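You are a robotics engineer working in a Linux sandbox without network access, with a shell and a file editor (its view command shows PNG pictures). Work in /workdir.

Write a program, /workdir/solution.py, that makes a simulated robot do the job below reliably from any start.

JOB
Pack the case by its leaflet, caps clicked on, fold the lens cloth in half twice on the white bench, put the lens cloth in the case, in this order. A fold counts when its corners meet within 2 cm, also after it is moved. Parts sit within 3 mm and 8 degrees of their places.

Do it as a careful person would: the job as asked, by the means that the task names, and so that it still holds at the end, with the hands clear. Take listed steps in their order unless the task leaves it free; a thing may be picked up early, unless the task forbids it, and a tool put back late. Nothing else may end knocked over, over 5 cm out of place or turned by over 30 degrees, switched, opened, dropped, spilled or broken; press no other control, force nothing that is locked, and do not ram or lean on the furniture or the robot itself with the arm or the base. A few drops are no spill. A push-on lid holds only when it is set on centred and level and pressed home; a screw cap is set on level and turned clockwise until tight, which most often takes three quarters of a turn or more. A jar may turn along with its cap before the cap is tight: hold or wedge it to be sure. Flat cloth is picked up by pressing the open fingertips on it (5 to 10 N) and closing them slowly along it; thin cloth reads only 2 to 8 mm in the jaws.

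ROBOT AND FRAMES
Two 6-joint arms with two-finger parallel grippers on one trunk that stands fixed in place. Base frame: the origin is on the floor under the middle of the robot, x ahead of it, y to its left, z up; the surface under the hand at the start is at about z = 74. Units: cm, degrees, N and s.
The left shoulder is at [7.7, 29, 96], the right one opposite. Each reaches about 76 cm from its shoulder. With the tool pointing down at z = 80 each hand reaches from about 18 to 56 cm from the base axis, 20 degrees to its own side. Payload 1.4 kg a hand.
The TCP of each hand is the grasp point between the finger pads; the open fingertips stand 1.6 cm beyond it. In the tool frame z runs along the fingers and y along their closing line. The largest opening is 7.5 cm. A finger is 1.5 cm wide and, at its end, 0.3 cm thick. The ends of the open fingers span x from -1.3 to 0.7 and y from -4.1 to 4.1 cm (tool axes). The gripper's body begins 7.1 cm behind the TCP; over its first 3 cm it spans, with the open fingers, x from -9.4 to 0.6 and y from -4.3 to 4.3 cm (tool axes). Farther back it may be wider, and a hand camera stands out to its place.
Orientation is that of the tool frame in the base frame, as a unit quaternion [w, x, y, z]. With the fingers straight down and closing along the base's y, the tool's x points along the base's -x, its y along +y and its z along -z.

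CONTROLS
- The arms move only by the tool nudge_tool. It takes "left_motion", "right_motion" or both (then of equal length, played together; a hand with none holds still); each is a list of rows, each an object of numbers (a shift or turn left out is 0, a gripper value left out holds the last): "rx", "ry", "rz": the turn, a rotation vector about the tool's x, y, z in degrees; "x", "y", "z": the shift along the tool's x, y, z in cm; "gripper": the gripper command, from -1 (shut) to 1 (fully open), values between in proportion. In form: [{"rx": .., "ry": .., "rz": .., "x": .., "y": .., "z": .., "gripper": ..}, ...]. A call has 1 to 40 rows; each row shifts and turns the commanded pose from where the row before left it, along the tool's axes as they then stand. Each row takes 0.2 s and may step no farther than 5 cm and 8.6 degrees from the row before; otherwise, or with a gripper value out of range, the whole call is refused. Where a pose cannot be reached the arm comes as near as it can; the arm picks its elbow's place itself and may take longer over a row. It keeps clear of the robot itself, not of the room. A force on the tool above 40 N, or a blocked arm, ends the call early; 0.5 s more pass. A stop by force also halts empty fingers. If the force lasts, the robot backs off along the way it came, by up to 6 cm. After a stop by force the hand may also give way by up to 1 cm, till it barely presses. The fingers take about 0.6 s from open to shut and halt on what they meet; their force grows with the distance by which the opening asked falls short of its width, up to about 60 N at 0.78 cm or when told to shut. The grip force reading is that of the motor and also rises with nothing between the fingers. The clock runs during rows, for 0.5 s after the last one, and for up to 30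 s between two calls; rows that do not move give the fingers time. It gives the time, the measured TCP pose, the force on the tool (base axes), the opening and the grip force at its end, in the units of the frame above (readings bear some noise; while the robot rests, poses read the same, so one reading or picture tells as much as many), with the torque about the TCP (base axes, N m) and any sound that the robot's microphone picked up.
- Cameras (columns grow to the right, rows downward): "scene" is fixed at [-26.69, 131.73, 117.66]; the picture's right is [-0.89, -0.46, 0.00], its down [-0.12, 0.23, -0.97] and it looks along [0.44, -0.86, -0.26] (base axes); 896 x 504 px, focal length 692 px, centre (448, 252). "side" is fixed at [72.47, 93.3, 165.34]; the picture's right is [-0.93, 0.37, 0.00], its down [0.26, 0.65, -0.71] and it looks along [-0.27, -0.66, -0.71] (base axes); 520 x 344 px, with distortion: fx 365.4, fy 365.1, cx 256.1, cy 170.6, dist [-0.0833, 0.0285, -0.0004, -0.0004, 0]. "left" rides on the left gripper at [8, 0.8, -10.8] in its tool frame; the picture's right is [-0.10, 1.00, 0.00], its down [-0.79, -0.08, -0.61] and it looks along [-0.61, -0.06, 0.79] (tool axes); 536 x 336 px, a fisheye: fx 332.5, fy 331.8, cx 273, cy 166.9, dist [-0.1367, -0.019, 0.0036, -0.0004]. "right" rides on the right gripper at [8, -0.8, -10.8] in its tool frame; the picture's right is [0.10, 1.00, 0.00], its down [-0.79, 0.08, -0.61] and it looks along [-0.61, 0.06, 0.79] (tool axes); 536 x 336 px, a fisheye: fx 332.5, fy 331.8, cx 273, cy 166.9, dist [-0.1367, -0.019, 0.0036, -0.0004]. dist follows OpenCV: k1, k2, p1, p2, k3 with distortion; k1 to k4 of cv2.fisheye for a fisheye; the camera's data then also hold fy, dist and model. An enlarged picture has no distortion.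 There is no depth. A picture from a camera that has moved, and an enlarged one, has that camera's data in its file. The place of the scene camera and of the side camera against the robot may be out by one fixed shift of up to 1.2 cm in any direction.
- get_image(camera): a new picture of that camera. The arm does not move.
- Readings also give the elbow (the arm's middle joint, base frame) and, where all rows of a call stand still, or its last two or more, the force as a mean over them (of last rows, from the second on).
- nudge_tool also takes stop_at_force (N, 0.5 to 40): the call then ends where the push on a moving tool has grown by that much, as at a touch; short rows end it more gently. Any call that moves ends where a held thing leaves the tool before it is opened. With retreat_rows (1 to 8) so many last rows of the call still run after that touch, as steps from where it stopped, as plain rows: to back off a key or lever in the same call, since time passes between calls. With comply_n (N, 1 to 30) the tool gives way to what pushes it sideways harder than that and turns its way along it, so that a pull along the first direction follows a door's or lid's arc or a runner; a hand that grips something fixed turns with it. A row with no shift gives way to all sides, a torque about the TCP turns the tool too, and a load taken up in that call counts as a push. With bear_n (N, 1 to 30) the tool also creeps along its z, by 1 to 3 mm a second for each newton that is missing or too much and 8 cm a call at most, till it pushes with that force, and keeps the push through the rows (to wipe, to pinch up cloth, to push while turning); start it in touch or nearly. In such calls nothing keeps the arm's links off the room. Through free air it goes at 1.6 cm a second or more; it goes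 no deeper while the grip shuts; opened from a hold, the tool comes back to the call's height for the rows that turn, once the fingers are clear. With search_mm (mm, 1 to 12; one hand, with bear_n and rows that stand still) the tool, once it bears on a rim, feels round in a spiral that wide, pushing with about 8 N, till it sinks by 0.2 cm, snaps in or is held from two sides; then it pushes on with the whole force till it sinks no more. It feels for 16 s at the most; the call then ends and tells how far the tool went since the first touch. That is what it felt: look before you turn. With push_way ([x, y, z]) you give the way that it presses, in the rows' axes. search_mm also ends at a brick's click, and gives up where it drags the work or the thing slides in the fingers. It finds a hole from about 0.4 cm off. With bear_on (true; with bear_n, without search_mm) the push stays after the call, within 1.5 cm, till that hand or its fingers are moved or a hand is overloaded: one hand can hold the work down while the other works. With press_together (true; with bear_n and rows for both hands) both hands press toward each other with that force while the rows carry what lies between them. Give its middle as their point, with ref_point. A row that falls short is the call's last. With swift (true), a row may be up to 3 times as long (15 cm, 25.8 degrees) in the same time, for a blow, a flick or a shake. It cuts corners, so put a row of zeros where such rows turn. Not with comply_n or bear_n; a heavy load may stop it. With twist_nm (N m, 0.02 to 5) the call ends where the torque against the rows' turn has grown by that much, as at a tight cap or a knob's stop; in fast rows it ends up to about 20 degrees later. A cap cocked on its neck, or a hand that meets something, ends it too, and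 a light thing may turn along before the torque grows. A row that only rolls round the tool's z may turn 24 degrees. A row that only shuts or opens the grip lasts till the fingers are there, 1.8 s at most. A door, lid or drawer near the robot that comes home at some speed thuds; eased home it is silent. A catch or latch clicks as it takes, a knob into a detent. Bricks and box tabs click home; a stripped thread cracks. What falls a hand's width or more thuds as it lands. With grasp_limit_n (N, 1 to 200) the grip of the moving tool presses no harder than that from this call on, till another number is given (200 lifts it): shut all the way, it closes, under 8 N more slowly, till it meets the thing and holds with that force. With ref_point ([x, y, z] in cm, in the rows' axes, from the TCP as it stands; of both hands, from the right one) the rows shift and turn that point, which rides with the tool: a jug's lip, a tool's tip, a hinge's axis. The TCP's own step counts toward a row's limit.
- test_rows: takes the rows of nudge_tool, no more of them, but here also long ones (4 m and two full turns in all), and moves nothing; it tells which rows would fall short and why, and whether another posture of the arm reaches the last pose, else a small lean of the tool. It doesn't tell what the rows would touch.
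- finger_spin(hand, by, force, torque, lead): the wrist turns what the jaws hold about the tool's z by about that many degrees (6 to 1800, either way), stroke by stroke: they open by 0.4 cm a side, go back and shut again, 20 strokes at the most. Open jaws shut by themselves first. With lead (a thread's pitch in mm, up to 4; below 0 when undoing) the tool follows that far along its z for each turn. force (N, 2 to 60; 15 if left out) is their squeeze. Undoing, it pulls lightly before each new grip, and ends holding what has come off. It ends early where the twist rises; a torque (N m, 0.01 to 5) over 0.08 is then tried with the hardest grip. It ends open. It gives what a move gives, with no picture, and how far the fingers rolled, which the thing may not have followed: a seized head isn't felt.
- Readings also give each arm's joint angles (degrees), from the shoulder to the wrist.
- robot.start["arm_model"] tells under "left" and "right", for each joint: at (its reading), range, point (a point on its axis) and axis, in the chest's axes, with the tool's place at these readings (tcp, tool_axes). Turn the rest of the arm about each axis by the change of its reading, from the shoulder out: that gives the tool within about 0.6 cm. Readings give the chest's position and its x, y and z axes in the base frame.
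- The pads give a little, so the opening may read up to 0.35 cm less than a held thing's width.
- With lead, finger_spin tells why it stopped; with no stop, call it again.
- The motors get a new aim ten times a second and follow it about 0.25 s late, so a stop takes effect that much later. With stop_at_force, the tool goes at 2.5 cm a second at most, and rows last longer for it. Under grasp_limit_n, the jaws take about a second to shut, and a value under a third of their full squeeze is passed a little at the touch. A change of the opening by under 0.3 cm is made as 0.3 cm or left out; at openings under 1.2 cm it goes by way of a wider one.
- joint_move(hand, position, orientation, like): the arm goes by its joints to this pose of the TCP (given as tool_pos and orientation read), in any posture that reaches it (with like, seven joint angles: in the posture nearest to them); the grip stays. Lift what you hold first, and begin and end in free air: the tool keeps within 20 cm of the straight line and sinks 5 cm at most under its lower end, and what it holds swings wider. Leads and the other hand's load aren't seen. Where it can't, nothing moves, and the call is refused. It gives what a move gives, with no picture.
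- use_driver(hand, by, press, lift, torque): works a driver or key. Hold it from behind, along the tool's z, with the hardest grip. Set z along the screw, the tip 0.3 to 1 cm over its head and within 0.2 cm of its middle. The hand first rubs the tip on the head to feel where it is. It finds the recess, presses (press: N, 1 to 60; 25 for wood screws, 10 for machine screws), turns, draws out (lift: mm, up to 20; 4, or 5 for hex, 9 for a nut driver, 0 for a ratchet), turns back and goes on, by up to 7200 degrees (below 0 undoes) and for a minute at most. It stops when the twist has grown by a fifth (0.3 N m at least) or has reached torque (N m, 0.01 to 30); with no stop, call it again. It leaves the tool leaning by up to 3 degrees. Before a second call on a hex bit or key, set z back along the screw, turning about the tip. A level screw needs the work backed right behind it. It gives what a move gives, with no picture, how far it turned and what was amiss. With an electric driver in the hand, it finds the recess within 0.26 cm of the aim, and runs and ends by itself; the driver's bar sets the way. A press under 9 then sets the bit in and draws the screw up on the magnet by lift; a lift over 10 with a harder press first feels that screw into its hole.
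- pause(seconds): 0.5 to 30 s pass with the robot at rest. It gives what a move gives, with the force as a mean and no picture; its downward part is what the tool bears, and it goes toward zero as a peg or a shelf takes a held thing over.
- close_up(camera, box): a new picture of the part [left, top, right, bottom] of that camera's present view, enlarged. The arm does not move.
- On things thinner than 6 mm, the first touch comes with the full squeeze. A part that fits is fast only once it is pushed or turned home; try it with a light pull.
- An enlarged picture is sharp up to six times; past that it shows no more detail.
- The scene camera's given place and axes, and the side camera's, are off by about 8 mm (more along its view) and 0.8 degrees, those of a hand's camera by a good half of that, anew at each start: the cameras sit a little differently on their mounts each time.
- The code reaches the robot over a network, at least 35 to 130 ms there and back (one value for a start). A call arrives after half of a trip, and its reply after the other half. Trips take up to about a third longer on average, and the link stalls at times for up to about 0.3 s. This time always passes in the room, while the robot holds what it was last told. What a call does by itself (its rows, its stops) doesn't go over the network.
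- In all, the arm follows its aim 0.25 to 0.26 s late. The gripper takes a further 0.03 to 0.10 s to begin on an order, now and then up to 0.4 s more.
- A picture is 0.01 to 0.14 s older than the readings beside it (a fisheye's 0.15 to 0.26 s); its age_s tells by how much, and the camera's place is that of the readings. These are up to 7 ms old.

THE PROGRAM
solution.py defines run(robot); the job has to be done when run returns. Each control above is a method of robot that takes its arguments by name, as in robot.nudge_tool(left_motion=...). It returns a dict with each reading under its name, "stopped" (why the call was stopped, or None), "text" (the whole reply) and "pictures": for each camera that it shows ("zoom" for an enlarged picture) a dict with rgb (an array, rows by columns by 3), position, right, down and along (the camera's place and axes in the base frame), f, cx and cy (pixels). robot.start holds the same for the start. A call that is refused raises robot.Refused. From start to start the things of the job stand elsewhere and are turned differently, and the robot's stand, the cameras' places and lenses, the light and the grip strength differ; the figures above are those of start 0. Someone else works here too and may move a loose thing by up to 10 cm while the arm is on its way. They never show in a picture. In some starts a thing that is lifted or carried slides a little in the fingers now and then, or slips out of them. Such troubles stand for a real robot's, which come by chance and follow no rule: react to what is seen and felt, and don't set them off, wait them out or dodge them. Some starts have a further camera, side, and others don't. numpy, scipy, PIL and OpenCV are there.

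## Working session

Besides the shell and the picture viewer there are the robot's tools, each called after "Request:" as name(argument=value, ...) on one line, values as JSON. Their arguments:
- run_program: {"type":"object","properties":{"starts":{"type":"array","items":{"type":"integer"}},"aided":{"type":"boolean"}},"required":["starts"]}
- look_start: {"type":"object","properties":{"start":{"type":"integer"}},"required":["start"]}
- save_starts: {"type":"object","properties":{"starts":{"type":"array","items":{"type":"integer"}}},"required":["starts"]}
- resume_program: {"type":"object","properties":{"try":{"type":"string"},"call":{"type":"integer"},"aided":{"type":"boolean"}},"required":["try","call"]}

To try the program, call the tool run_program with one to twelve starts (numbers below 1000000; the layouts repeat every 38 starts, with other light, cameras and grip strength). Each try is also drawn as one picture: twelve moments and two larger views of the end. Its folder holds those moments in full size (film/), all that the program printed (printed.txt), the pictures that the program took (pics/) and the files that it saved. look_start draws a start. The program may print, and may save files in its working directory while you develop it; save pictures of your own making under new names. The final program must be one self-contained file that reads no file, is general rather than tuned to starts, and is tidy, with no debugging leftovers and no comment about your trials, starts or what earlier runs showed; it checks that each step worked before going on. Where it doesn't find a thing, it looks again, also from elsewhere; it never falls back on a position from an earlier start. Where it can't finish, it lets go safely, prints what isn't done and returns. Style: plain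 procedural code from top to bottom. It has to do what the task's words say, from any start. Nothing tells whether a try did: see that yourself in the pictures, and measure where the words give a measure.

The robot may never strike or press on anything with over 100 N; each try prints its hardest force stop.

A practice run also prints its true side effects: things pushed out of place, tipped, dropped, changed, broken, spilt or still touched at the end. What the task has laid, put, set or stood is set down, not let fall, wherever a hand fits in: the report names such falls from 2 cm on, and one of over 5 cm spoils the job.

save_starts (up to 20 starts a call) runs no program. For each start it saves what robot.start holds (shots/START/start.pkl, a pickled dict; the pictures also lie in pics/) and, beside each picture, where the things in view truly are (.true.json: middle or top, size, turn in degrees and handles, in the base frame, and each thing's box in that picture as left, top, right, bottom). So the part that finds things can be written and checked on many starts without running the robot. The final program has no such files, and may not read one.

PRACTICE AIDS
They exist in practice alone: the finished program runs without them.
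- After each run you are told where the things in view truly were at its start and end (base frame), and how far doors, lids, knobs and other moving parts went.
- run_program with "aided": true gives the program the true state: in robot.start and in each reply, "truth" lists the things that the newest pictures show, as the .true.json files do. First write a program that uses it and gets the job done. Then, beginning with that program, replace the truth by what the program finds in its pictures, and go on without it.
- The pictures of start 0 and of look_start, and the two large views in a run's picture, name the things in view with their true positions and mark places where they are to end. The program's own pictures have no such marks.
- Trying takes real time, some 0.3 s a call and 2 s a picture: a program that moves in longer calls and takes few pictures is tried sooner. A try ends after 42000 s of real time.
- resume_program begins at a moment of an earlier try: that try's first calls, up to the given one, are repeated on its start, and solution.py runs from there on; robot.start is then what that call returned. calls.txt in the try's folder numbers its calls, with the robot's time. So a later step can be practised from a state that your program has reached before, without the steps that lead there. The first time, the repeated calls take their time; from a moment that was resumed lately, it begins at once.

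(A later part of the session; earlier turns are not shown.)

```bash
cd /workdir/dev; cat p7.py; cat stg.py f1.py | head -80
```

```text
# ---------------------------------------------------------------- seeing the cloth

CELL = .25
MAP_X, MAP_Y = np.arange(10, 95, CELL), np.arange(-55, 75, CELL)


def top_view(views, z=BENCH + .15):
    """The bench seen from above, put together from the views, and where any of them shows it."""
    places = grid_points(MAP_X, MAP_Y, z)
    total, sight = np.zeros((len(places), 3)), np.zeros(len(places))
    for view in views:
        pixels, eye = project(view, places), view['camera'][:3, 3] - places
        weight = usable(view, pixels) * (30 * eye[:, 2] / norm(eye) ** 2) ** 6
        total += sample(view['image'], pixels) * weight[:, None]
        sight += weight
    return (total / (sight[:, None] + 1e-12)).reshape(len(MAP_X), len(MAP_Y), 3), sight.reshape(len(MAP_X), -1) > .003


def yellowness(colours):
    """1 for the cloth and 0 for the bench, in light and in shade."""
    red, green, blue = np.moveaxis(colours, -1, 0)
    return np.clip((1 - blue / (green + 1e-3)) / .55, 0, 1) * (green > .7 * red) * (red > .95 * green) * (red > .25)


def find_front(views):
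    """The x at which the bench begins."""
    image, seen = top_view(views, BENCH)
    pale = (image.min(2) > .55) & (image.min(2) > .8 * image.max(2)) | (yellowness(image) > .5)
    span = abs(MAP_Y - W['scene']['case'][1, 3] - 10) < 40
    off = ((seen & ~pale)[:, span].sum(1) >= .7 * seen[:, span].sum(1))
    nearest = min(T[0, 3] for T in W['scene'].values())
    return MAP_X[off & (MAP_X < nearest)].max(initial=17) + 1


def cloth_outline(views):
    """Points around the largest yellow patch, and those of them beyond which nothing is seen."""
    image, seen = top_view(views)
    yellow = (seen & (yellowness(image) > .5)).astype(np.uint8)
    contours = cv2.findContours(cv2.morphologyEx(yellow, cv2.MORPH_OPEN, np.ones((3, 3))), cv2.RETR_EXTERNAL,
                                cv2.CHAIN_APPROX_NONE)[0]
    contour = max(contours, key=cv2.contourArea, default=None)
    if contour is None or cv2.contourArea(contour) * CELL ** 2 < 35:
        return np.zeros((0, 2)), np.zeros((0, 2))
    columns, rows = contour[:, 0].T
    outline = np.c_[MAP_X[rows], MAP_Y[columns]]
    return outline, outline[cv2.erode(seen.astype(np.uint8), np.ones((5, 5)))[rows, columns] == 0]


def rectangle(outline, line=90):
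    """The smallest rectangle around the points: middle, the axis nearest to the line, width along it, and length."""
    (x, y), sizes, angle = cv2.minAreaRect(outline.astype(np.float32))
    k = round((line - angle) / 90)
    return np.array([x, y]), angle + 90 * k, sizes[k % 2] - .5, sizes[1 - k % 2] - .5


def spots(piece, ahead, across):
    """Points of a rectangle, by shares of its half length and half width."""
    middle, line, width, length = piece
    return (middle + np.multiply.outer(ahead, direction(line - 90)) * length / 2
            + np.multiply.outer(across, direction(line)) * width / 2)


def see_cloth(hand, piece):
    """Looks at the cloth, which is thought to be this rectangle, till all of its outline is seen."""
    views, need = [], np.ones(8)
    targets = spots(piece, [-1, -1, -1, 0, 1, 1, 1, 0], [-1, 0, 1, 1, 1, 0, -1, -1])
    for attempt in range(8):
        hand, T, worth = best_view([hand] if attempt < 4 else SIDE, np.c_[targets, np.full(len(need), BENCH)], need)
        use(hand)
        travel(hand, T, FULL_OPEN)
        views.append(look(hand))
        outline, unsure = cloth_outline(views)
        if len(unsure) < .01 * len(outline):
            return outline
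        need = need * (1 - .8 * worth)
        if len(unsure):
            unsure = unsure[::1 + len(unsure) // 8]
            targets = np.vstack([targets, unsure + 3 * unit(unsure - outline.mean(0))])
            need = np.r_[need / 3, np.ones(len(unsure))]
    raise Trouble('the cloth is not in plain sight')


def see_edge(view, start, along, inward):
    """How far inward of the stretch from start to start + along the view shows an edge of the cloth, or None."""
    across = np.arange(-3, 3.01, .05)
    places = start + np.linspace(0, 1, 15)[:, None, None] * along + across[:, None] * inward
    pixels = project(view, np.dstack([places, np.full(places.shape[:2], BENCH + .15)]))
    yellow, seen = yellowness(sample(view['image'], pixels)), usable(view, pixels)
    steps = np.where(seen[:, 12:] & seen[:, :-12], yellow[:, 12:] - yellow[:, :-12], 0)
    found = [np.average(across[6:-6], weights=np.maximum(s - .7 * s.max(), 0)) for s in steps if s.max() > .5]
    return np.median(found) if len(found) > 3 else None


def see_corner(view, place, course, leg=1.5, height=.15):
    """The corner of the cloth that lies near the place and points along the course, or None if it is hidden.

    It is the corner of the right angle that just holds the cloth's tip, over legs of the given length.
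    """
    steps = np.arange(-3 - leg, 4, .05)
    places = place + steps[:, None, None] * direction(course - 45) + steps[:, None] * direction(course + 45)
    pixels = project(view, np.dstack([places, np.full(places.shape[:2], BENCH + height)]))
    seen = usable(view, pixels)
    yellow = ((yellowness(sample(view['image'], pixels)) > .5) & seen).astype(np.uint8)
    cells = np.argwhere(cv2.morphologyEx(yellow, cv2.MORPH_OPEN, np.ones((5, 5))))
    if not len(cells):
        return None
    i, j = cells[cells.sum(1) > cells.sum(1).max() - leg / .05].max(0)
    plain = 10 < min(i, j) and max(i, j) < len(steps) - 6 and seen[norm(places - places[i, j]) < .7].all()
    return places[i, j] if plain else None


def cloth_share(view, place, reach):
    """How much of the bench within reach of the place the view shows to be cloth."""
    pixels = project(view, grid_points(*(np.linspace(-reach, reach, 9) + place[:, None])))
    return (usable(view, pixels) & (yellowness(sample(view['image'], pixels)) > .5)).mean()


"""per-stage corner mismatches: python3 stg.py run [run..]"""
import sys,glob,re,numpy as np
def rows(f):
    out={}
    for l in open(f):
        m=re.match(r'(\w+)\s+u \[(.*?)\] v \[(.*?)\] z \[(.*?)\] max (\S+) w (\S+) (\S+)(?: \[(.*?)\])?',l)
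        if m: out.setdefault(m[1],[]).append([np.array(m[i].split(),float) for i in (2,3,4)]+[float(m[5]),float(m[6]),float(m[7]),np.array((m[8] or '0 0 0').split(),float)])
    return out
def f(*a): return ' '.join(('%+.1f'%x).replace('0.','.') if abs(x)<.95 else '%+.1f'%x for x in a)
if __name__=='__main__':
  for r in sys.argv[1:]:
    for d in sorted(glob.glob('/workdir/runs/%s_*'%r)):
        try: R=rows(d+'/log.txt')
        except Exception: continue
        s=d.split('/')[-1].replace('_start',':')
        for t in ('strip','shut2','way2'):
            if t in R: u,v,z,*o=R[t][-1 if t=='shut2' else 0];s+=' |%s %s'%(t[:2],f(u[0]-u[3],v[0]-v[3]))+(' n %s'%f(v[1]-v[2]) if t=='strip' else ' z %.1f %.1f w %.2f %.2f'%(z[1],z[2],o[1],o[2]) if t=='shut2' else '')
        for t in ('rel2','end2'):
            if t in R:
                u,v,z,m,*o=R[t][0];s+=' |%s 03 %s 12 %s P %s z %.1f %.1f = %.1f'%(t[:3],f(u[0]-u[3],v[0]-v[3]),f(u[1]-u[2],v[1]-v[2]),f((u[1]+u[2]-u[0]-u[3])/2,(v[1]+v[2]-v[0]-v[3])/2),z[1],z[2],m) if t=='rel2' else ' > %.1f'%m
        print(s)
"""fold-1 pinch statistics"""
from tv import *
import glob,re
for r in sys.argv[1:]:
  for d in sorted(glob.glob('runs/%s_*'%r)):
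    try: VS,C=load(d[5:]);L=open(d+'/log.txt').read();n0=int(re.search(r'STAGE FLAT call (\d+)',L)[1])
    except Exception: continue
    cs=[(i+1,c) for i,c in enumerate(C) if c and i>=n0 and 'corners' in c]
    k=next((k for k,(i,c) in enumerate(cs) if c['left_width']<2),None)
    if not k: continue
    def tip(c,h): W['reply']=c;return (tool_now(h)@TIP)[:3,3]
    j=next((j for j in range(k,len(cs)) if tip(cs[j][1],'left')[2]>75.5),k+1)-1
    a,b=cs[k-1][1],cs[j][1];A=a['corners'][:,:2];u=unit(A[2]+A[3]-A[0]-A[1]);v=np.array([-u[1],u[0]]);D=(b['corners'][:,:2]-A)
    m=re.search(r'fold 1 gap (\S+) (\S+) shear (\S+) (\S+)',open(d+'/printed.txt').read())
    W['reply']=a
    print(d[5:].replace('_start',':'),'pitch',*[int(heading(tool_now(h))[1]) for h in SIDE],'in %.1f %.1f'%((A[0]-tip(a,'left')[:2])@v,(tip(a,'right')[:2]-A[1])@v),'off %.1f %.1f'%tuple((tip(a,h)[:2]-A.mean(0))@u for h in SIDE),'L',(D@u)[[0,3]].round(1),'R',(D@u)[[1,2]].round(1),'w',cs[k][1]['left_width'],cs[k][1]['right_width'],b['left_width'],b['right_width'],'S' if cs[k][1]['stopped'] else '','|',*(m.groups() if m else []))
```

```bash
cd /workdir/dev; python3 stg.py 093 094 095 096 097 | cut -c1-260; cat z1.py | head -60
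```

```text
093:1037
093:1087
093:1125
093:1144
093:1163
093:1182
093:1189
093:1201
093:1220
093:1227
094:1315 |st +.4 +.7 n -.1 |sh +.3 +.6 z 0.3 0.1 w 0.27 0.27 |wa +.2 +.7 |rel 03 +.6 +.8 12 +.9 -.6 P +.3 -.2 z 1.0 0.7 = 1.4
094:1334 |st +.2 +.9 n -.1 |sh -1.3 +3.1 z 0.7 0.1 w 0.25 0.47 |wa -1.2 +3.1 |rel 03 -1.7 +2.9 12 +1.1 -.1 P -1.7 +1.3 z 1.5 1.1 = 4.3
094:1335 |st +.6 +.3 n -.1 |sh +.4 +.5 z 0.5 0.0 w 0.24 0.24 |wa +.3 +.4 |rel 03 +.6 +.6 12 +.7 -.1 P +.4 -.2 z 0.9 0.8 = 1.3
094:1338 |st +.7 -.1 n +.1
094:1341 |st +.5 +.5 n -.1 |sh +.3 +.7 z 0.4 0.1 w 0.35 0.26 |wa +.3 +.8 |rel 03 +.9 +1.0 12 +.6 -.3 P +.9 +.4 z 1.0 1.1 = 2.1
094:1353 |st +1.1 -.1 n -.1
094:1360 |st +.4 -.3 n -.4 |sh -2.1 +3.5 z 1.9 0.1 w 0.18 0.27 |wa -2.0 +3.6 |rel 03 -1.7 +3.9 12 +2.5 +.5 P -1.5 +1.5 z 1.2 0.3 = 4.8
094:1372 |st +.6 +.4 n +.0 |sh +.2 +.9 z 0.4 0.0 w 0.24 0.24 |wa +.0 +1.0 |rel 03 +.6 +1.0 12 +.6 -.2 P +.1 +.3 z 1.1 1.1 = 1.4
094:1373 |st +.6 +.2 n +.0 |sh +.4 +.4 z 0.4 0.0 w 0.26 0.26 |wa +.5 +.5 |rel 03 +.8 +1.0 12 +1.2 -.1 P -.8 -.3 z 1.2 1.1 = 2.2
094:1376 |st +.7 +.3 n +.1
094:1379 |st +.7 +.0 n -.0 |sh +.4 +.8 z 1.8 0.1 w 0.18 0.27 |wa +.0 +1.3 |rel 03 +.5 +1.5 12 +1.6 +.2 P +.5 +.8 z 0.2 0.8 = 2.1
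094:1398 |st +.5 +.1 n -.3 |sh +.2 +.4 z 0.4 0.1 w 0.27 0.41 |wa +.2 +.3 |rel 03 +.7 +.5 12 +.8 -.6 P +.3 +.5 z 1.0 1.0 = 1.5
095:1391 |st +.5 +.7 n -.3
095:1410 |st +.2 +.9 n -.1 |sh +.1 +.9 z 0.6 0.3 w 0.25 0.39 |wa -.1 +1.0 |rel 03 +.3 +1.0 12 +1.0 -.7 P +.3 -.3 z 1.1 1.0 = 1.6
095:1411 |st +.5 +.3 n -1.3 |sh +.4 +.2 z 1.6 0.7 w 0.20 0.29 |wa +.5 +.3 |rel 03 +.6 +.3 12 +.4 -.3 P -.6 -.3 z 0.3 0.5 = 1.2
095:1414
095:1417 |st -.3 +.9 n -2.2 |sh -.8 +1.2 z 0.1 0.1 w 0.20 0.73 |wa -.9 +1.4 |rel 03 -.9 +1.2 12 +2.3 -1.9 P +1.2 -.6 z 0.9 0.8 = 3.6
095:1429 |st +.9 +.9 n -.1 |sh +.5 +1.1 z 1.5 0.1 w 0.13 0.27 |wa +.1 +1.4 |rel 03 -.2 +1.8 12 +.8 -.3 P -1.1 -.2 z 0.2 0.7 = 1.8
095:1436 |st +.8 -.9 n -.2 |sh +.5 -.6 z 1.5 0.4 w 0.83 0.26 |wa +1.1 +.7 |rel 03 +1.5 +.6 12 +9.8 +10.8 P -3.7 -5.5 z 0.6 0.5 = 14.6
095:1448 |st +.4 +.8 n -.0 |sh +.2 +.7 z 0.4 0.1 w 0.24 0.39 |wa +.2 +.8 |rel 03 +.7 +.9 12 +.9 +.0 P -.1 +.2 z 1.1 0.9 = 1.4
095:1449 |st +.7 +.2 n +.1
095:1452 |st +.8 +.0 n +.1 |sh +.7 +.0 z 0.4 0.1 w 0.14 0.41 |wa +.4 +.1 |rel 03 +.5 +.1 12 +.2 +.2 P +.1 -.5 z 0.9 1.1 = 1.1
095:1455 |st +.4 +.8 n -.0 |sh +.3 +.9 z 0.5 0.2 w 0.45 0.25 |wa +.3 +.9 |rel 03 +.4 +.9 12 +.4 +.0 P -.1 +.3 z 1.1 1.4 = 1.5
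095:1474 |st +.5 -.2 n -.2 |sh +.4 +.0 z 0.3 0.1 w 0.20 0.25 |wa +.4 +.2 |rel 03 +.6 +.5 12 +.5 -.4 P +.3 -.0 z 0.7 0.5 = 0.9
096:2016 |st +.3 +.6 n -.2 |sh +.2 +.7 z 0.4 0.2 w 0.24 0.24 |wa +.3 +.7 |rel 03 +.4 +.9 12 +.5 -.3 P +.4 -.8 z 1.1 0.8 = 1.7
096:2020
096:2021 |st -.9 +.7 n -3.2 |sh -1.0 +.7 z 0.1 0.1 w 0.16 0.25 |wa -1.0 +.6 |rel 03 -.9 +.8 12 +1.9 -3.6 P +.9 -1.8 z 0.1 0.8 = 4.6
096:2024
096:2028 |st +.4 -.3 n -.3 |sh +.4 +.0 z 0.2 0.1 w 0.19 0.24 |wa +.4 +.0 |rel 03 +.6 -.1 12 +.6 -.5 P +.0 +.4 z 1.0 0.8 = 1.1
096:2031 |st +.2 +1.0 n -.1 |sh +.0 +1.0 z 0.2 0.1 w 0.19 0.27 |wa +.1 +1.0 |rel 03 +.1 +1.2 12 +.7 -.1 P +.6 -.7 z 1.2 1.0 = 1.9
096:2033 |st -.1 +.6 n -.2 |sh -.1 +.6 z 0.2 0.1 w 0.30 0.25 |wa -.2 +.7 |rel 03 -.2 +.8 12 +1.4 -.2 P -.8 -1.3 z 1.0 1.6 = 2.6
096:2038 |st +.5 +.6 n -.0 |sh +.4 +.6 z 0.3 0.1 w 0.27 0.26 |wa +.3 +.6 |rel 03 +.3 +.8 12 +.5 +.0 P +.2 -.2 z 1.0 1.2 = 1.2
096:2040 |st +.2 +.9 n -.2 |sh +.2 +.9 z 0.5 0.1 w 0.28 0.88 |wa -.1 +1.0 |rel 03 +.2 +1.1 12 +.6 +.1 P -.4 +.9 z 1.4 1.7 = 2.3
096:2041 |st -.2 +.4 n -2.1 |sh -.2 +.3 z 1.5 0.1 w 0.15 0.65 |wa -.4 +.4 |rel 03 -.6 +.2 12 -4.9 -10.7 P -1.0 -5.8 z 0.2 0.6 = 11.8
096:2043
096:2045 |st +.6 -.1 n -.2 |sh +.6 +.1 z 0.2 0.1 w 0.19 0.26 |wa +.6 +.3 |rel 03 +1.0 +.5 12 +1.1 -.3 P +.4 -.6 z 1.1 0.6 = 1.8
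097:2056 |st +.4 +1.0 n +.4 |sh +.4 +1.2 z 0.3 0.1 w 0.21 0.36 |wa +.1 +1.1 |rel 03 +.2 +1.2 12 +.0 +1.2 P +.2 -1.0 z 1.2 1.1 = 2.4 > 2.4
097:2063 |st +.4 +.5 n -.0 |sh +.1 +.7 z 0.5 0.1 w 0.22 0.19 |wa +.2 +.7 |rel 03 +.0 +.7 12 +.8 -.1 P -.1 -.7 z 1.0 0.5 = 1.4 > 1.3
097:2082 |st +.5 -.1 n -.3 |sh +.3 +.0 z 0.4 0.1 w 0.29 0.38 |wa +.2 +.1 |rel 03 +.4 +.2 12 +.7 -.3 P -.2 +.4 z 0.8 0.5 = 0.9 > 0.9
097:2094 |st +1.7 -2.5 n -.1 |sh +2.2 -2.4 z 0.2 0.1 w 0.23 0.30 |wa +2.4 -2.2 |rel 03 +3.3 -1.4 12 +2.8 -.3 P -1.3 +1.1 z 1.0 0.1 = 4.7 > 4.7
097:2101 |st +.4 +.5 n +.1 |sh +.2 +.8 z 0.2 0.1 w 0.24 0.28 |wa +.1 +.8 |rel 03 +.7 +.8 12 +3.4 +.4 P -.5 -.3 z 0.8 0.7 = 3.5 > 4.3
097:2120 |st +.3 +.3 n -.5 |sh +.4 +.2 z 0.5 0.1 w 0.09 0.58 |wa +.4 +.2 |rel 03 +.3 +.4 12 +1.1 -.4 P -2.6 -.2 z 0.3 1.4 = 3.5 > 3.5
097:2132 |sh -25.1 -.8 z 0.1 0.1 w 0.20 7.49 |rel 03 -12.4 -.8 12 -27.7 +3.7 P -6.3 -25.9 z 0.1 0.1 = 36.0
097:2139 |sh -25.0 -.7 z 0.1 0.1 w 0.18 7.50 |rel 03 -11.3 -1.3 12 -27.6 +3.9 P -7.0 -25.5 z 0.1 0.1 = 35.8
097:2158 |st +.4 +.0 n -.4 |sh +.5 +.0 z 0.4 0.1 w 0.20 0.44 |wa +.5 +.3 |rel 03 +.5 +.5 12 +.7 -.4 P +.4 +.2 z 1.0 1.0 = 1.4 > 1.5



FR={};H=['left'];MOCK=os.getcwd().startswith('/tmp/mock');CC=[None]
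_call3=call
def call(tool_name,**a):
    r=_call3(tool_name,**a)
    for t in r.get('truth',[]):
        if t['name']=='lens cloth' and 'own_corners' in t: CC[0]=(len(CALLS),np.array(t['own_corners']));CALLS[-1]['corners']=CC[0][1]
    return r
def tc(): return CC[0][1] if CC[0] and CC[0][0]==len(CALLS) else true_cloth() if 'truth' in W['robot'].start and not MOCK else None
def st(tag,pic=False):
    r=tc()
    if r is None: return
    u=FR.get('u',np.array([1.,0]))
    if FR.get('follow'): u=direction(bearing(fingertips(W['active'])[:2]-r[:,:2].mean(0))+135)
    M=np.c_[u,[-u[1],u[0]]];o=r[2,:2] if FR.get('follow') or 'o' not in FR else FR['o'];c=(r[:,:2]-o)@M;d=norm(r[:,None]-r[None])
    tp=[np.r_[(fingertips(h)[:2]-o)@M,fingertips(h)[2]-74].round(1) for h in (['left'] if not FR.get('follow') else [W['active']])]
    log(f'{tag:7s} u',c[:,0].round(1),'v',c[:,1].round(1),'z',(r[:,2]-74).round(1),'max',d.max().round(1),'w',opening('left'),opening('right'),*tp,len(CALLS))
    if pic: scenepic(tag,r.mean(0)+[-4,-6,2],half=(85,50))
    return r
def gaps(r): return '%.1f/%.1f'%(norm(r[:,None]-r[None]).max(),norm((r[:,None]-r[None])[...,:2]).max())
_note1=note
def note(tag):
    if type(tag)==tuple:
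        if tag[0]=='stage':
            log('STAGE',tag[1],'call',len(CALLS),W['reply']['time_s'],round(time.time()-T0),tag[2]);dump()
            if tag[1]=='PACKED' and 'truth' in W['robot'].start and not MOCK: verdict()
            c=tc()
            if tag[1]=='STRIP' and c is not None: c=c[:,:2];FR.update(u=unit(c[0]+c[3]-c[1]-c[2]),o=c[2]);st('strip')
            if tag[1]=='PACKET': FR['follow']=1
        elif tag[0]=='scoop':
            _,t,ends,way=tag;way=np.r_[way,0];r=tc();c=np.zeros((4,3)) if r is None else np.c_[(r[:,:2]-FR['o'])@np.c_[FR['u'],[-FR['u'][1],FR['u'][0]]],r[:,2]-74]
            log('  ',t,*['| %.1f %.1f %.1f'%((fingertips(h)-(ends[h]@TIP)[:3,3])@way+opening(h)/2,np.degrees(tool_now(h)[2,1]*np.sign(tool_now(h)[:3,1]@way)),opening(h)) for h in SIDE if h in ends],c[:,int(abs(way[1])>.7)].round(1),c[1:3,2].round(1))
        elif tag[0] in('fold','drag','aim','cost') or tag[0]=='pair' and tag[1]>6: log(*tag)
        else: _note1(tag)
    elif tag.endswith('2') or tag in('nipped','left','dragged'):
        r=st(tag,tag in FR.get('pics',('rel2','end2')))
        if tag in('rel2','end2','left') and r is not None: print(tag,gaps(r),end=' ')
    elif tag=='rel':
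        c=tc()
        if c is None: return
        U=unit((c[1]+c[2]-c[0]-c[3])[:2]);u,v=c[:,:2]@U,c[:,:2]@direction(bearing(U)-90)
        print('fold 1 gap %.1f %.1f shear %.1f %.1f'%(v[0]-v[3],v[1]-v[2],u[0]-u[3],u[1]-u[2]),end=' ')
T0=time.time()
if MOCK:
    def cloth_share(*a): return 0
    def pack_case(_p=pack_case):
        if os.environ.get('PACK'): return _p()
        for n in ORDER: W['scene'][n]=goal_of(n)
    def see_cloth(hand,piece):
        if min(piece[2:])>18: piece=(*piece[:2],28.2,28.2)
        return spots((*piece[:2],piece[2]+.5,piece[3]+.5),np.array([-1,-1,1,1]),np.array([-1,1,1,-1]))
```

```bash
cd /workdir; python3 dev/f1.py 093 094 095 096 097 2>&1 | cut -c1-200
```

```text
093:1037 pitch 14 35 in 1.2 1.9 off -1.6 -0.1 L [-0.1 -1.1] R [-0.6 -1.9] w 1.42 1.42 6.17 6.16  |
093:1087 pitch 14 35 in 2.8 -0.2 off -2.1 -1.1 L [-0.5 -0.9] R [ 0.5 -0.5] w 1.37 1.33 6.19 6.23  |
093:1125 pitch 14 34 in 2.9 0.7 off -0.9 -0.3 L [1.1 0.8] R [-0.9 -1.7] w 0.19 0.15 6.16 6.23  |
093:1144 pitch 15 34 in 2.2 1.6 off -1.2 0.5 L [ 2.9 -2.1] R [ 1.3 -3.8] w 1.41 1.37 1.25 1.25  |
093:1163 pitch 14 34 in 3.2 0.6 off -3.3 -0.2 L [ 1.8 -1.1] R [-1.  -0.9] w 0.61 0.68 6.16 6.19 S |
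093:1182 pitch 14 35 in 2.4 1.3 off -1.4 -0.7 L [ 0.8 -1.7] R [ 0.8 -1.6] w 1.33 1.33 1.26 1.26  |
093:1189 pitch 14 35 in 1.5 2.2 off -0.2 -2.3 L [-0.6 -1.1] R [ 1.1 -2.3] w 1.32 1.35 6.21 6.24  |
093:1201 pitch 14 34 in 2.8 -0.1 off -2.4 -1.5 L [-1.1 -1.8] R [-0.1 -1.2] w 1.25 1.27 6.17 6.2  |
093:1220 pitch 14 34 in 2.5 1.1 off -1.5 -1.9 L [ 2.8 -3.4] R [ 0.6 -1.5] w 0.33 0.18 1.28 1.28  |
093:1227 pitch 14 34 in 1.7 1.7 off -1.2 -1.6 L [1.1 0.5] R [-1.5 -1.9] w 1.39 1.25 6.24 6.17  |
094:1315 pitch 14 34 in 2.4 0.0 off -0.8 -0.0 L [ 1.2 -2.2] R [ 1.2 -1.9] w 1.22 1.27 0.18 0.18  | 0.6 -0.1 -0.4 -0.3
094:1334 pitch 14 35 in 1.8 0.9 off -1.1 -0.1 L [ 1.1 -2.4] R [ 1.1 -2. ] w 1.4 1.33 0.19 0.19  | 0.9 -0.1 -0.2 -0.3
094:1335 pitch 14 24 in 1.0 0.9 off -0.6 0.0 L [ 1.3 -2.3] R [ 0.9 -2.1] w 1.35 1.38 0.18 0.18  | 0.3 -0.1 -0.7 -0.7
094:1338 pitch 14 44 in 1.9 0.3 off -0.8 0.1 L [ 1.2 -2.5] R [ 1.1 -1.8] w 1.34 1.39 0.18 0.18  | -0.1 0.1 -0.7 -0.7
094:1341 pitch 14 35 in 1.0 1.6 off -0.0 0.1 L [ 1.5 -2.6] R [ 0.9 -2.1] w 1.3 1.33 0.17 0.17  | 0.5 -0.1 -0.5 -0.5
094:1353 pitch 14 35 in 2.8 -0.1 off -1.2 -0.5 L [ 1.2 -1.7] R [ 1. -2.] w 1.36 1.36 0.16 0.2  | -0.1 -0.1 -1.1 -1.0
094:1360 pitch 5 35 in 1.9 0.4 off -0.8 0.0 L [ 1.7 -1.9] R [ 1.2 -2.5] w 1.39 1.33 0.19 0.17  | -0.3 -0.4 -0.5 -0.6
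094:1372 pitch 14 34 in 1.9 0.8 off -1.0 -0.4 L [ 1.2 -2.6] R [ 0.8 -2.2] w 1.24 1.26 0.16 0.16  | 0.4 0.0 -0.7 -0.5
094:1373 pitch 14 34 in 0.6 1.3 off -0.5 -0.3 L [ 1.7 -1.8] R [ 0.7 -2.2] w 1.31 1.3 0.17 0.18  | 0.2 0.0 -0.6 -0.6
094:1376 pitch 14 44 in 1.8 0.6 off -0.5 0.3 L [ 1.1 -2.5] R [ 1.2 -1.5] w 1.28 1.24 0.2 0.16  | 0.4 0.1 -0.7 -0.7
094:1379 pitch 14 35 in 1.3 1.4 off -0.2 0.2 L [ 1.4 -2.5] R [ 1.  -2.1] w 1.32 1.2 0.18 0.18  | 0.0 -0.0 -0.7 -0.8
094:1398 pitch 5 34 in 1.6 0.5 off -0.9 0.2 L [ 1.8 -2.1] R [ 1.6 -2.2] w 1.31 1.31 0.16 0.16  | 0.1 -0.3 -0.5 -0.5
095:1391 pitch 14 34 in 2.5 0.1 off -1.1 -0.6 L [ 0.8 -2.8] R [ 0.8 -2.1] w 1.28 1.27 0.19 0.18  | 0.6 -0.3 -0.5 -0.4
095:1410 pitch 15 35 in 1.8 1.0 off -1.1 -0.8 L [ 1.4 -2.2] R [ 0.5 -2.5] w 1.22 1.34 0.17 0.22  | 0.9 -0.1 -0.2 -0.3
095:1411 pitch 14 25 in 1.5 1.3 off -0.4 -0.3 L [ 1.4 -2.8] R [ 1.4 -1.3] w 1.23 1.23 0.18 0.15  | 0.3 -1.3 -0.5 -0.6
095:1417 pitch 14 35 in 2.0 1.1 off -0.1 -0.6 L [ 1.3 -1.9] R [ 2.  -3.3] w 1.32 1.39 0.23 0.17  | 0.9 -2.2 0.4 0.5
095:1429 pitch 14 35 in 2.8 -0.0 off -1.3 -0.6 L [ 3.3 -2.3] R [ 1.  -1.9] w 1.27 1.33 0.16 0.16  | 0.9 -0.1 -0.9 -0.9
095:1436 pitch 5 35 in 1.7 0.5 off -0.9 0.1 L [ 2.  -1.7] R [ 1.3 -2.3] w 1.22 1.31 0.19 0.16  | -0.9 -0.2 -0.8 -0.8
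095:1448 pitch 14 34 in 1.7 1.0 off -0.8 -0.3 L [ 1.5 -2. ] R [ 0.7 -2.5] w 1.33 1.41 0.17 0.17  | 0.7 -0.0 -0.4 -0.3
095:1449 pitch 14 24 in 1.2 0.7 off -0.3 -0.2 L [ 1.6 -2. ] R [ 0.8 -2.4] w 1.25 1.27 0.15 0.17  | 0.2 0.1 -0.7 -0.7
095:1452 pitch 14 34 in 2.0 0.5 off -0.3 -0.6 L [ 1.7 -2. ] R [ 1.  -2.1] w 1.39 1.28 0.17 0.17  | -0.0 0.1 -0.7 -0.7
095:1455 pitch 14 35 in 1.5 1.3 off -0.2 -0.4 L [ 1.4 -2.1] R [ 0.8 -2.1] w 1.25 1.3 0.2 0.17  | 0.9 -0.0 -0.4 -0.3
095:1474 pitch 5 34 in 1.9 0.3 off 0.0 0.6 L [ 1.9 -2.4] R [ 1.4 -2. ] w 1.35 1.35 0.15 0.17  | -0.2 -0.2 -0.6 -0.7
096:2016 pitch 15 25 in 1.5 1.0 off -0.1 0.3 L [ 1.8 -1.8] R [ 1.4 -2. ] w 1.29 1.33 0.17 0.17  | 0.6 -0.2 -0.3 -0.4
096:2021 pitch 14 24 in 1.8 0.9 off -0.3 -0.5 L [ 0.9 -2.7] R [ 2.3 -1.3] w 1.22 1.24 0.2 0.16 S | 0.7 -3.2 1.0 1.1
096:2028 pitch 14 34 in 2.0 0.3 off -0.8 -0.9 L [ 1.2 -2.3] R [ 1.4 -2.2] w 1.34 1.38 0.18 0.16  | -0.3 -0.3 -0.4 -0.5
096:2031 pitch 15 24 in 2.4 0.5 off -1.2 -0.5 L [ 1.3 -2.2] R [ 1.2 -1.8] w 1.22 1.23 0.19 0.17  | 1.0 -0.1 -0.2 -0.2
096:2033 pitch 14 25 in 1.4 1.2 off -0.9 0.2 L [ 1.7 -2.1] R [ 2.3 -1.9] w 1.3 1.32 0.15 0.17  | 0.7 -0.2 0.1 0.1
096:2038 pitch 15 24 in 1.8 -0.2 off -0.6 -0.4 L [ 1.8 -1.6] R [ 1.2 -1.7] w 1.28 1.28 0.15 0.17  | 0.6 -0.0 -0.5 -0.5
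096:2040 pitch 15 24 in 1.6 0.6 off -0.7 -0.6 L [ 1.6 -2. ] R [ 1.2 -2. ] w 1.23 1.29 0.17 0.17  | 0.9 -0.2 -0.2 -0.2
096:2041 pitch 14 25 in 2.1 0.7 off -1.0 -1.2 L [ 0.4 -0.6] R [ 1.4 -0.2] w 0.15 0.19 0.15 0.19  | 0.4 -2.1 0.2 0.2
096:2043 pitch 14 24 in 1.7 0.8 off -0.1 0.4 L [ 1.9 -2.1] R [ 1.2 -1.8] w 1.39 1.37 0.15 0.17  | 2.3 -0.1 -0.3 -0.0
096:2045 pitch 14 24 in 1.3 1.3 off -0.5 -0.4 L [ 1.4 -2.1] R [ 0.8 -2.3] w 1.34 1.31 0.16 0.18  | -0.1 -0.2 -0.6 -0.7
097:2056 pitch 15 34 in 1.8 0.6 off -1.3 0.1 L [ 1.1 -2.8] R [ 1. -2.] w 1.38 1.23 0.18 0.18  | 1.0 0.4 -0.5 -0.3
097:2063 pitch 15 34 in 1.4 1.6 off -0.4 0.2 L [ 1.1 -2.7] R [ 1.  -2.1] w 1.4 1.4 0.19 0.19  | 0.5 -0.0 -0.4 -0.4
097:2082 pitch 5 35 in 1.7 0.7 off -0.9 0.1 L [ 1.4 -2. ] R [ 1.5 -1.9] w 1.43 1.43 0.2 0.23  | 0.0 -0.3 -0.4 -0.6
097:2094 pitch 14 36 in 2.2 1.4 off -1.7 -0.3 L [ 1.7 -0.5] R [ 0.6 -1. ] w 0.23 0.15 0.23 0.15  | -2.5 -0.1 -1.7 -1.8
097:2101 pitch 14 35 in 1.5 1.6 off -0.8 -0.0 L [ 1.2 -2.6] R [ 0.8 -2.3] w 1.32 1.4 0.16 0.16  | 0.5 0.1 -0.4 -0.3
097:2120 pitch 5 34 in 1.7 1.1 off -1.1 0.4 L [ 1.5 -2.2] R [ 1.6 -2.3] w 1.28 1.33 0.2 0.16  | 0.3 -0.5 -0.3 -0.4
097:2132 pitch 5 24 in 1.0 -57.9 off -14.0 -17.3 L [ 2.6 -0.7] R [-0.3 -0.2] w 1.64 7.49 0.2 7.49  |
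097:2139 pitch 4 24 in 0.8 -54.6 off -13.4 -11.0 L [ 2.4 -1.1] R [-0.4 -0.4] w 1.46 7.5 0.18 7.5  |
097:2158 pitch 5 34 in 1.7 0.3 off -1.2 0.6 L [ 1.2 -2.5] R [ 1.7 -2.1] w 1.3 1.42 0.17 0.17  | 0.0 -0.4 -0.4 -0.5
```

```bash
cd /workdir/dev; for f in p8_old.py p8_v2.py p8_v3.py p8_v4.py p8_v5.py p8_v6.py p8_v7.py p8_v8.py p8_v9.py p8_sfold.py; do echo "== $f $(stat -c %y $f | cut -c6-16)"; grep -A1 -E '^def (stow|drag|carry|pack|square|tidy|nip|gather|put)' $f | grep '"""' | cut -c1-170; done; ls -t *.py | tr '\n' ' '; ls *.md *.txt 2>/dev/null
```

```text
== p8_old.py 01-03 08:22
== p8_v2.py 01-03 09:42
    """Lifts the pinched cloth till it hangs, takes it to the way's start and draws it down along the way."""
    """Pinches the folded cloth beside its last crease, which is on the right of the line, and lays it in the bay."""
== p8_v3.py 01-03 10:52
    """Lifts the pinched cloth till it hangs, takes it to the way's start and draws it down along the way."""
    """Pinches the folded cloth beside its last crease, which is on the right of the line, and lays it in the bay."""
== p8_v4.py 01-03 11:52
    """Points of the fingertips and courses that draw the cloth along the front of the case and slantwise into the bay.
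    """Draws the folded cloth by its closed corner, which points along the course, into the bay."""
== p8_v5.py 01-03 16:26
    """Points of the fingertips and courses that draw the cloth along the front of the case and slantwise into the bay.
    """Draws the folded cloth by its closed corner, which points along the course, into the bay."""
== p8_v6.py 01-03 21:37
    """Points of the fingertips and courses that draw the cloth along the front of the case and slantwise into the bay.
    """Draws the folded cloth by its closed corner, which points along the course, into the bay."""
== p8_v7.py 01-03 22:26
    """Points of the fingertips and courses that draw the cloth along the front of the case and slantwise into the bay.
    """Draws the folded cloth by its closed corner, which points along the course, into the bay."""
== p8_v8.py 01-04 05:16
    """Points of the fingertips and courses that draw the cloth along the front of the case and slantwise into the bay.
    """Draws the folded cloth by its closed corner, which points along the course, into the bay."""
== p8_v9.py 01-04 05:36
    """Points of the fingertips and courses that draw the cloth along the front of the case and slantwise into the bay.
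    """Draws the folded cloth by its closed corner, which points along the course, into the bay."""
== p8_sfold.py 01-03 12:29
    """Points of the fingertips and courses that draw the cloth along the front of the case and slantwise into the bay.
    """Draws the folded cloth by its closed corner, which points along the course, into the bay."""
z6.py p8.py fin.py z4.py p8_v11.py z1.py p9.py p7.py b2.py ph.py pg.py pf.py e.py p3.py v3.py v2.py sg.py v1.py tr.py un.py pa.py mock.py x60.py p1.py rt.py sc.py bay.py p8_v10.py gp.py va2.py sh.py f1.py cl.py var.py sw2.py x52.py x51.py z5.py sw.py x50.py p6.py p8_v9.py stg.py p8_v8.py t92.py x41.py x40.py z3.py t91.py p4.py t90.py y4.py z2.py dbg.py p5.py x32.py t83.py p2.py tv.py t82.py t81.py t80.py x31.py vw.py y3.py x26.py cr.py x30.py fl.py p8_v7.py e1.py x29.py p8_v6.py p7_v6.py t76.py t75.py t74.py t73.py x28.py t72.py t71.py p7_v5.py p8_v5.py ed.py x27.py rx.py cn.py t70.py fs.py t64.py x25.py t63.py t62.py t61.py t60.py x24.py p8_sfold.py x23.py t53.py p7_v4.py p8_v4.py y2.py x22.py t52.py p8_v3.py x21.py x20.py x19.py x18.py t51.py x17.py y1.py x16.py t50.py p8_v2.py x15.py x14.py y0.py x13.py x12.py t42.py x11.py p8_old.py t41.py t40.py x10.py cx.py x9.py t36.py t35.py x8.py x7.py zv.py t34.py t33.py x6.py t32.py t31.py t30.py t29.py t28.py t27.py t26.py t25.py x5.py sv.py x4.py t24.py t23.py off.py t22.py t21.py t20.py x3.py t19.py t18.py t17.py t16.py t15.py t14.py x2.py t13.py t12.py t11.py t10.py t9.py t8.py x1.py t7.py t6.py t5.py t4.py t3.py e5.py r2.py r1.py vis0.py g2.py g1.py e4.py k1.py e3.py e2.py c0.py lib0.py t2.py t1.py lay.py mont.py summ.py log.txt
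queue.txt
```

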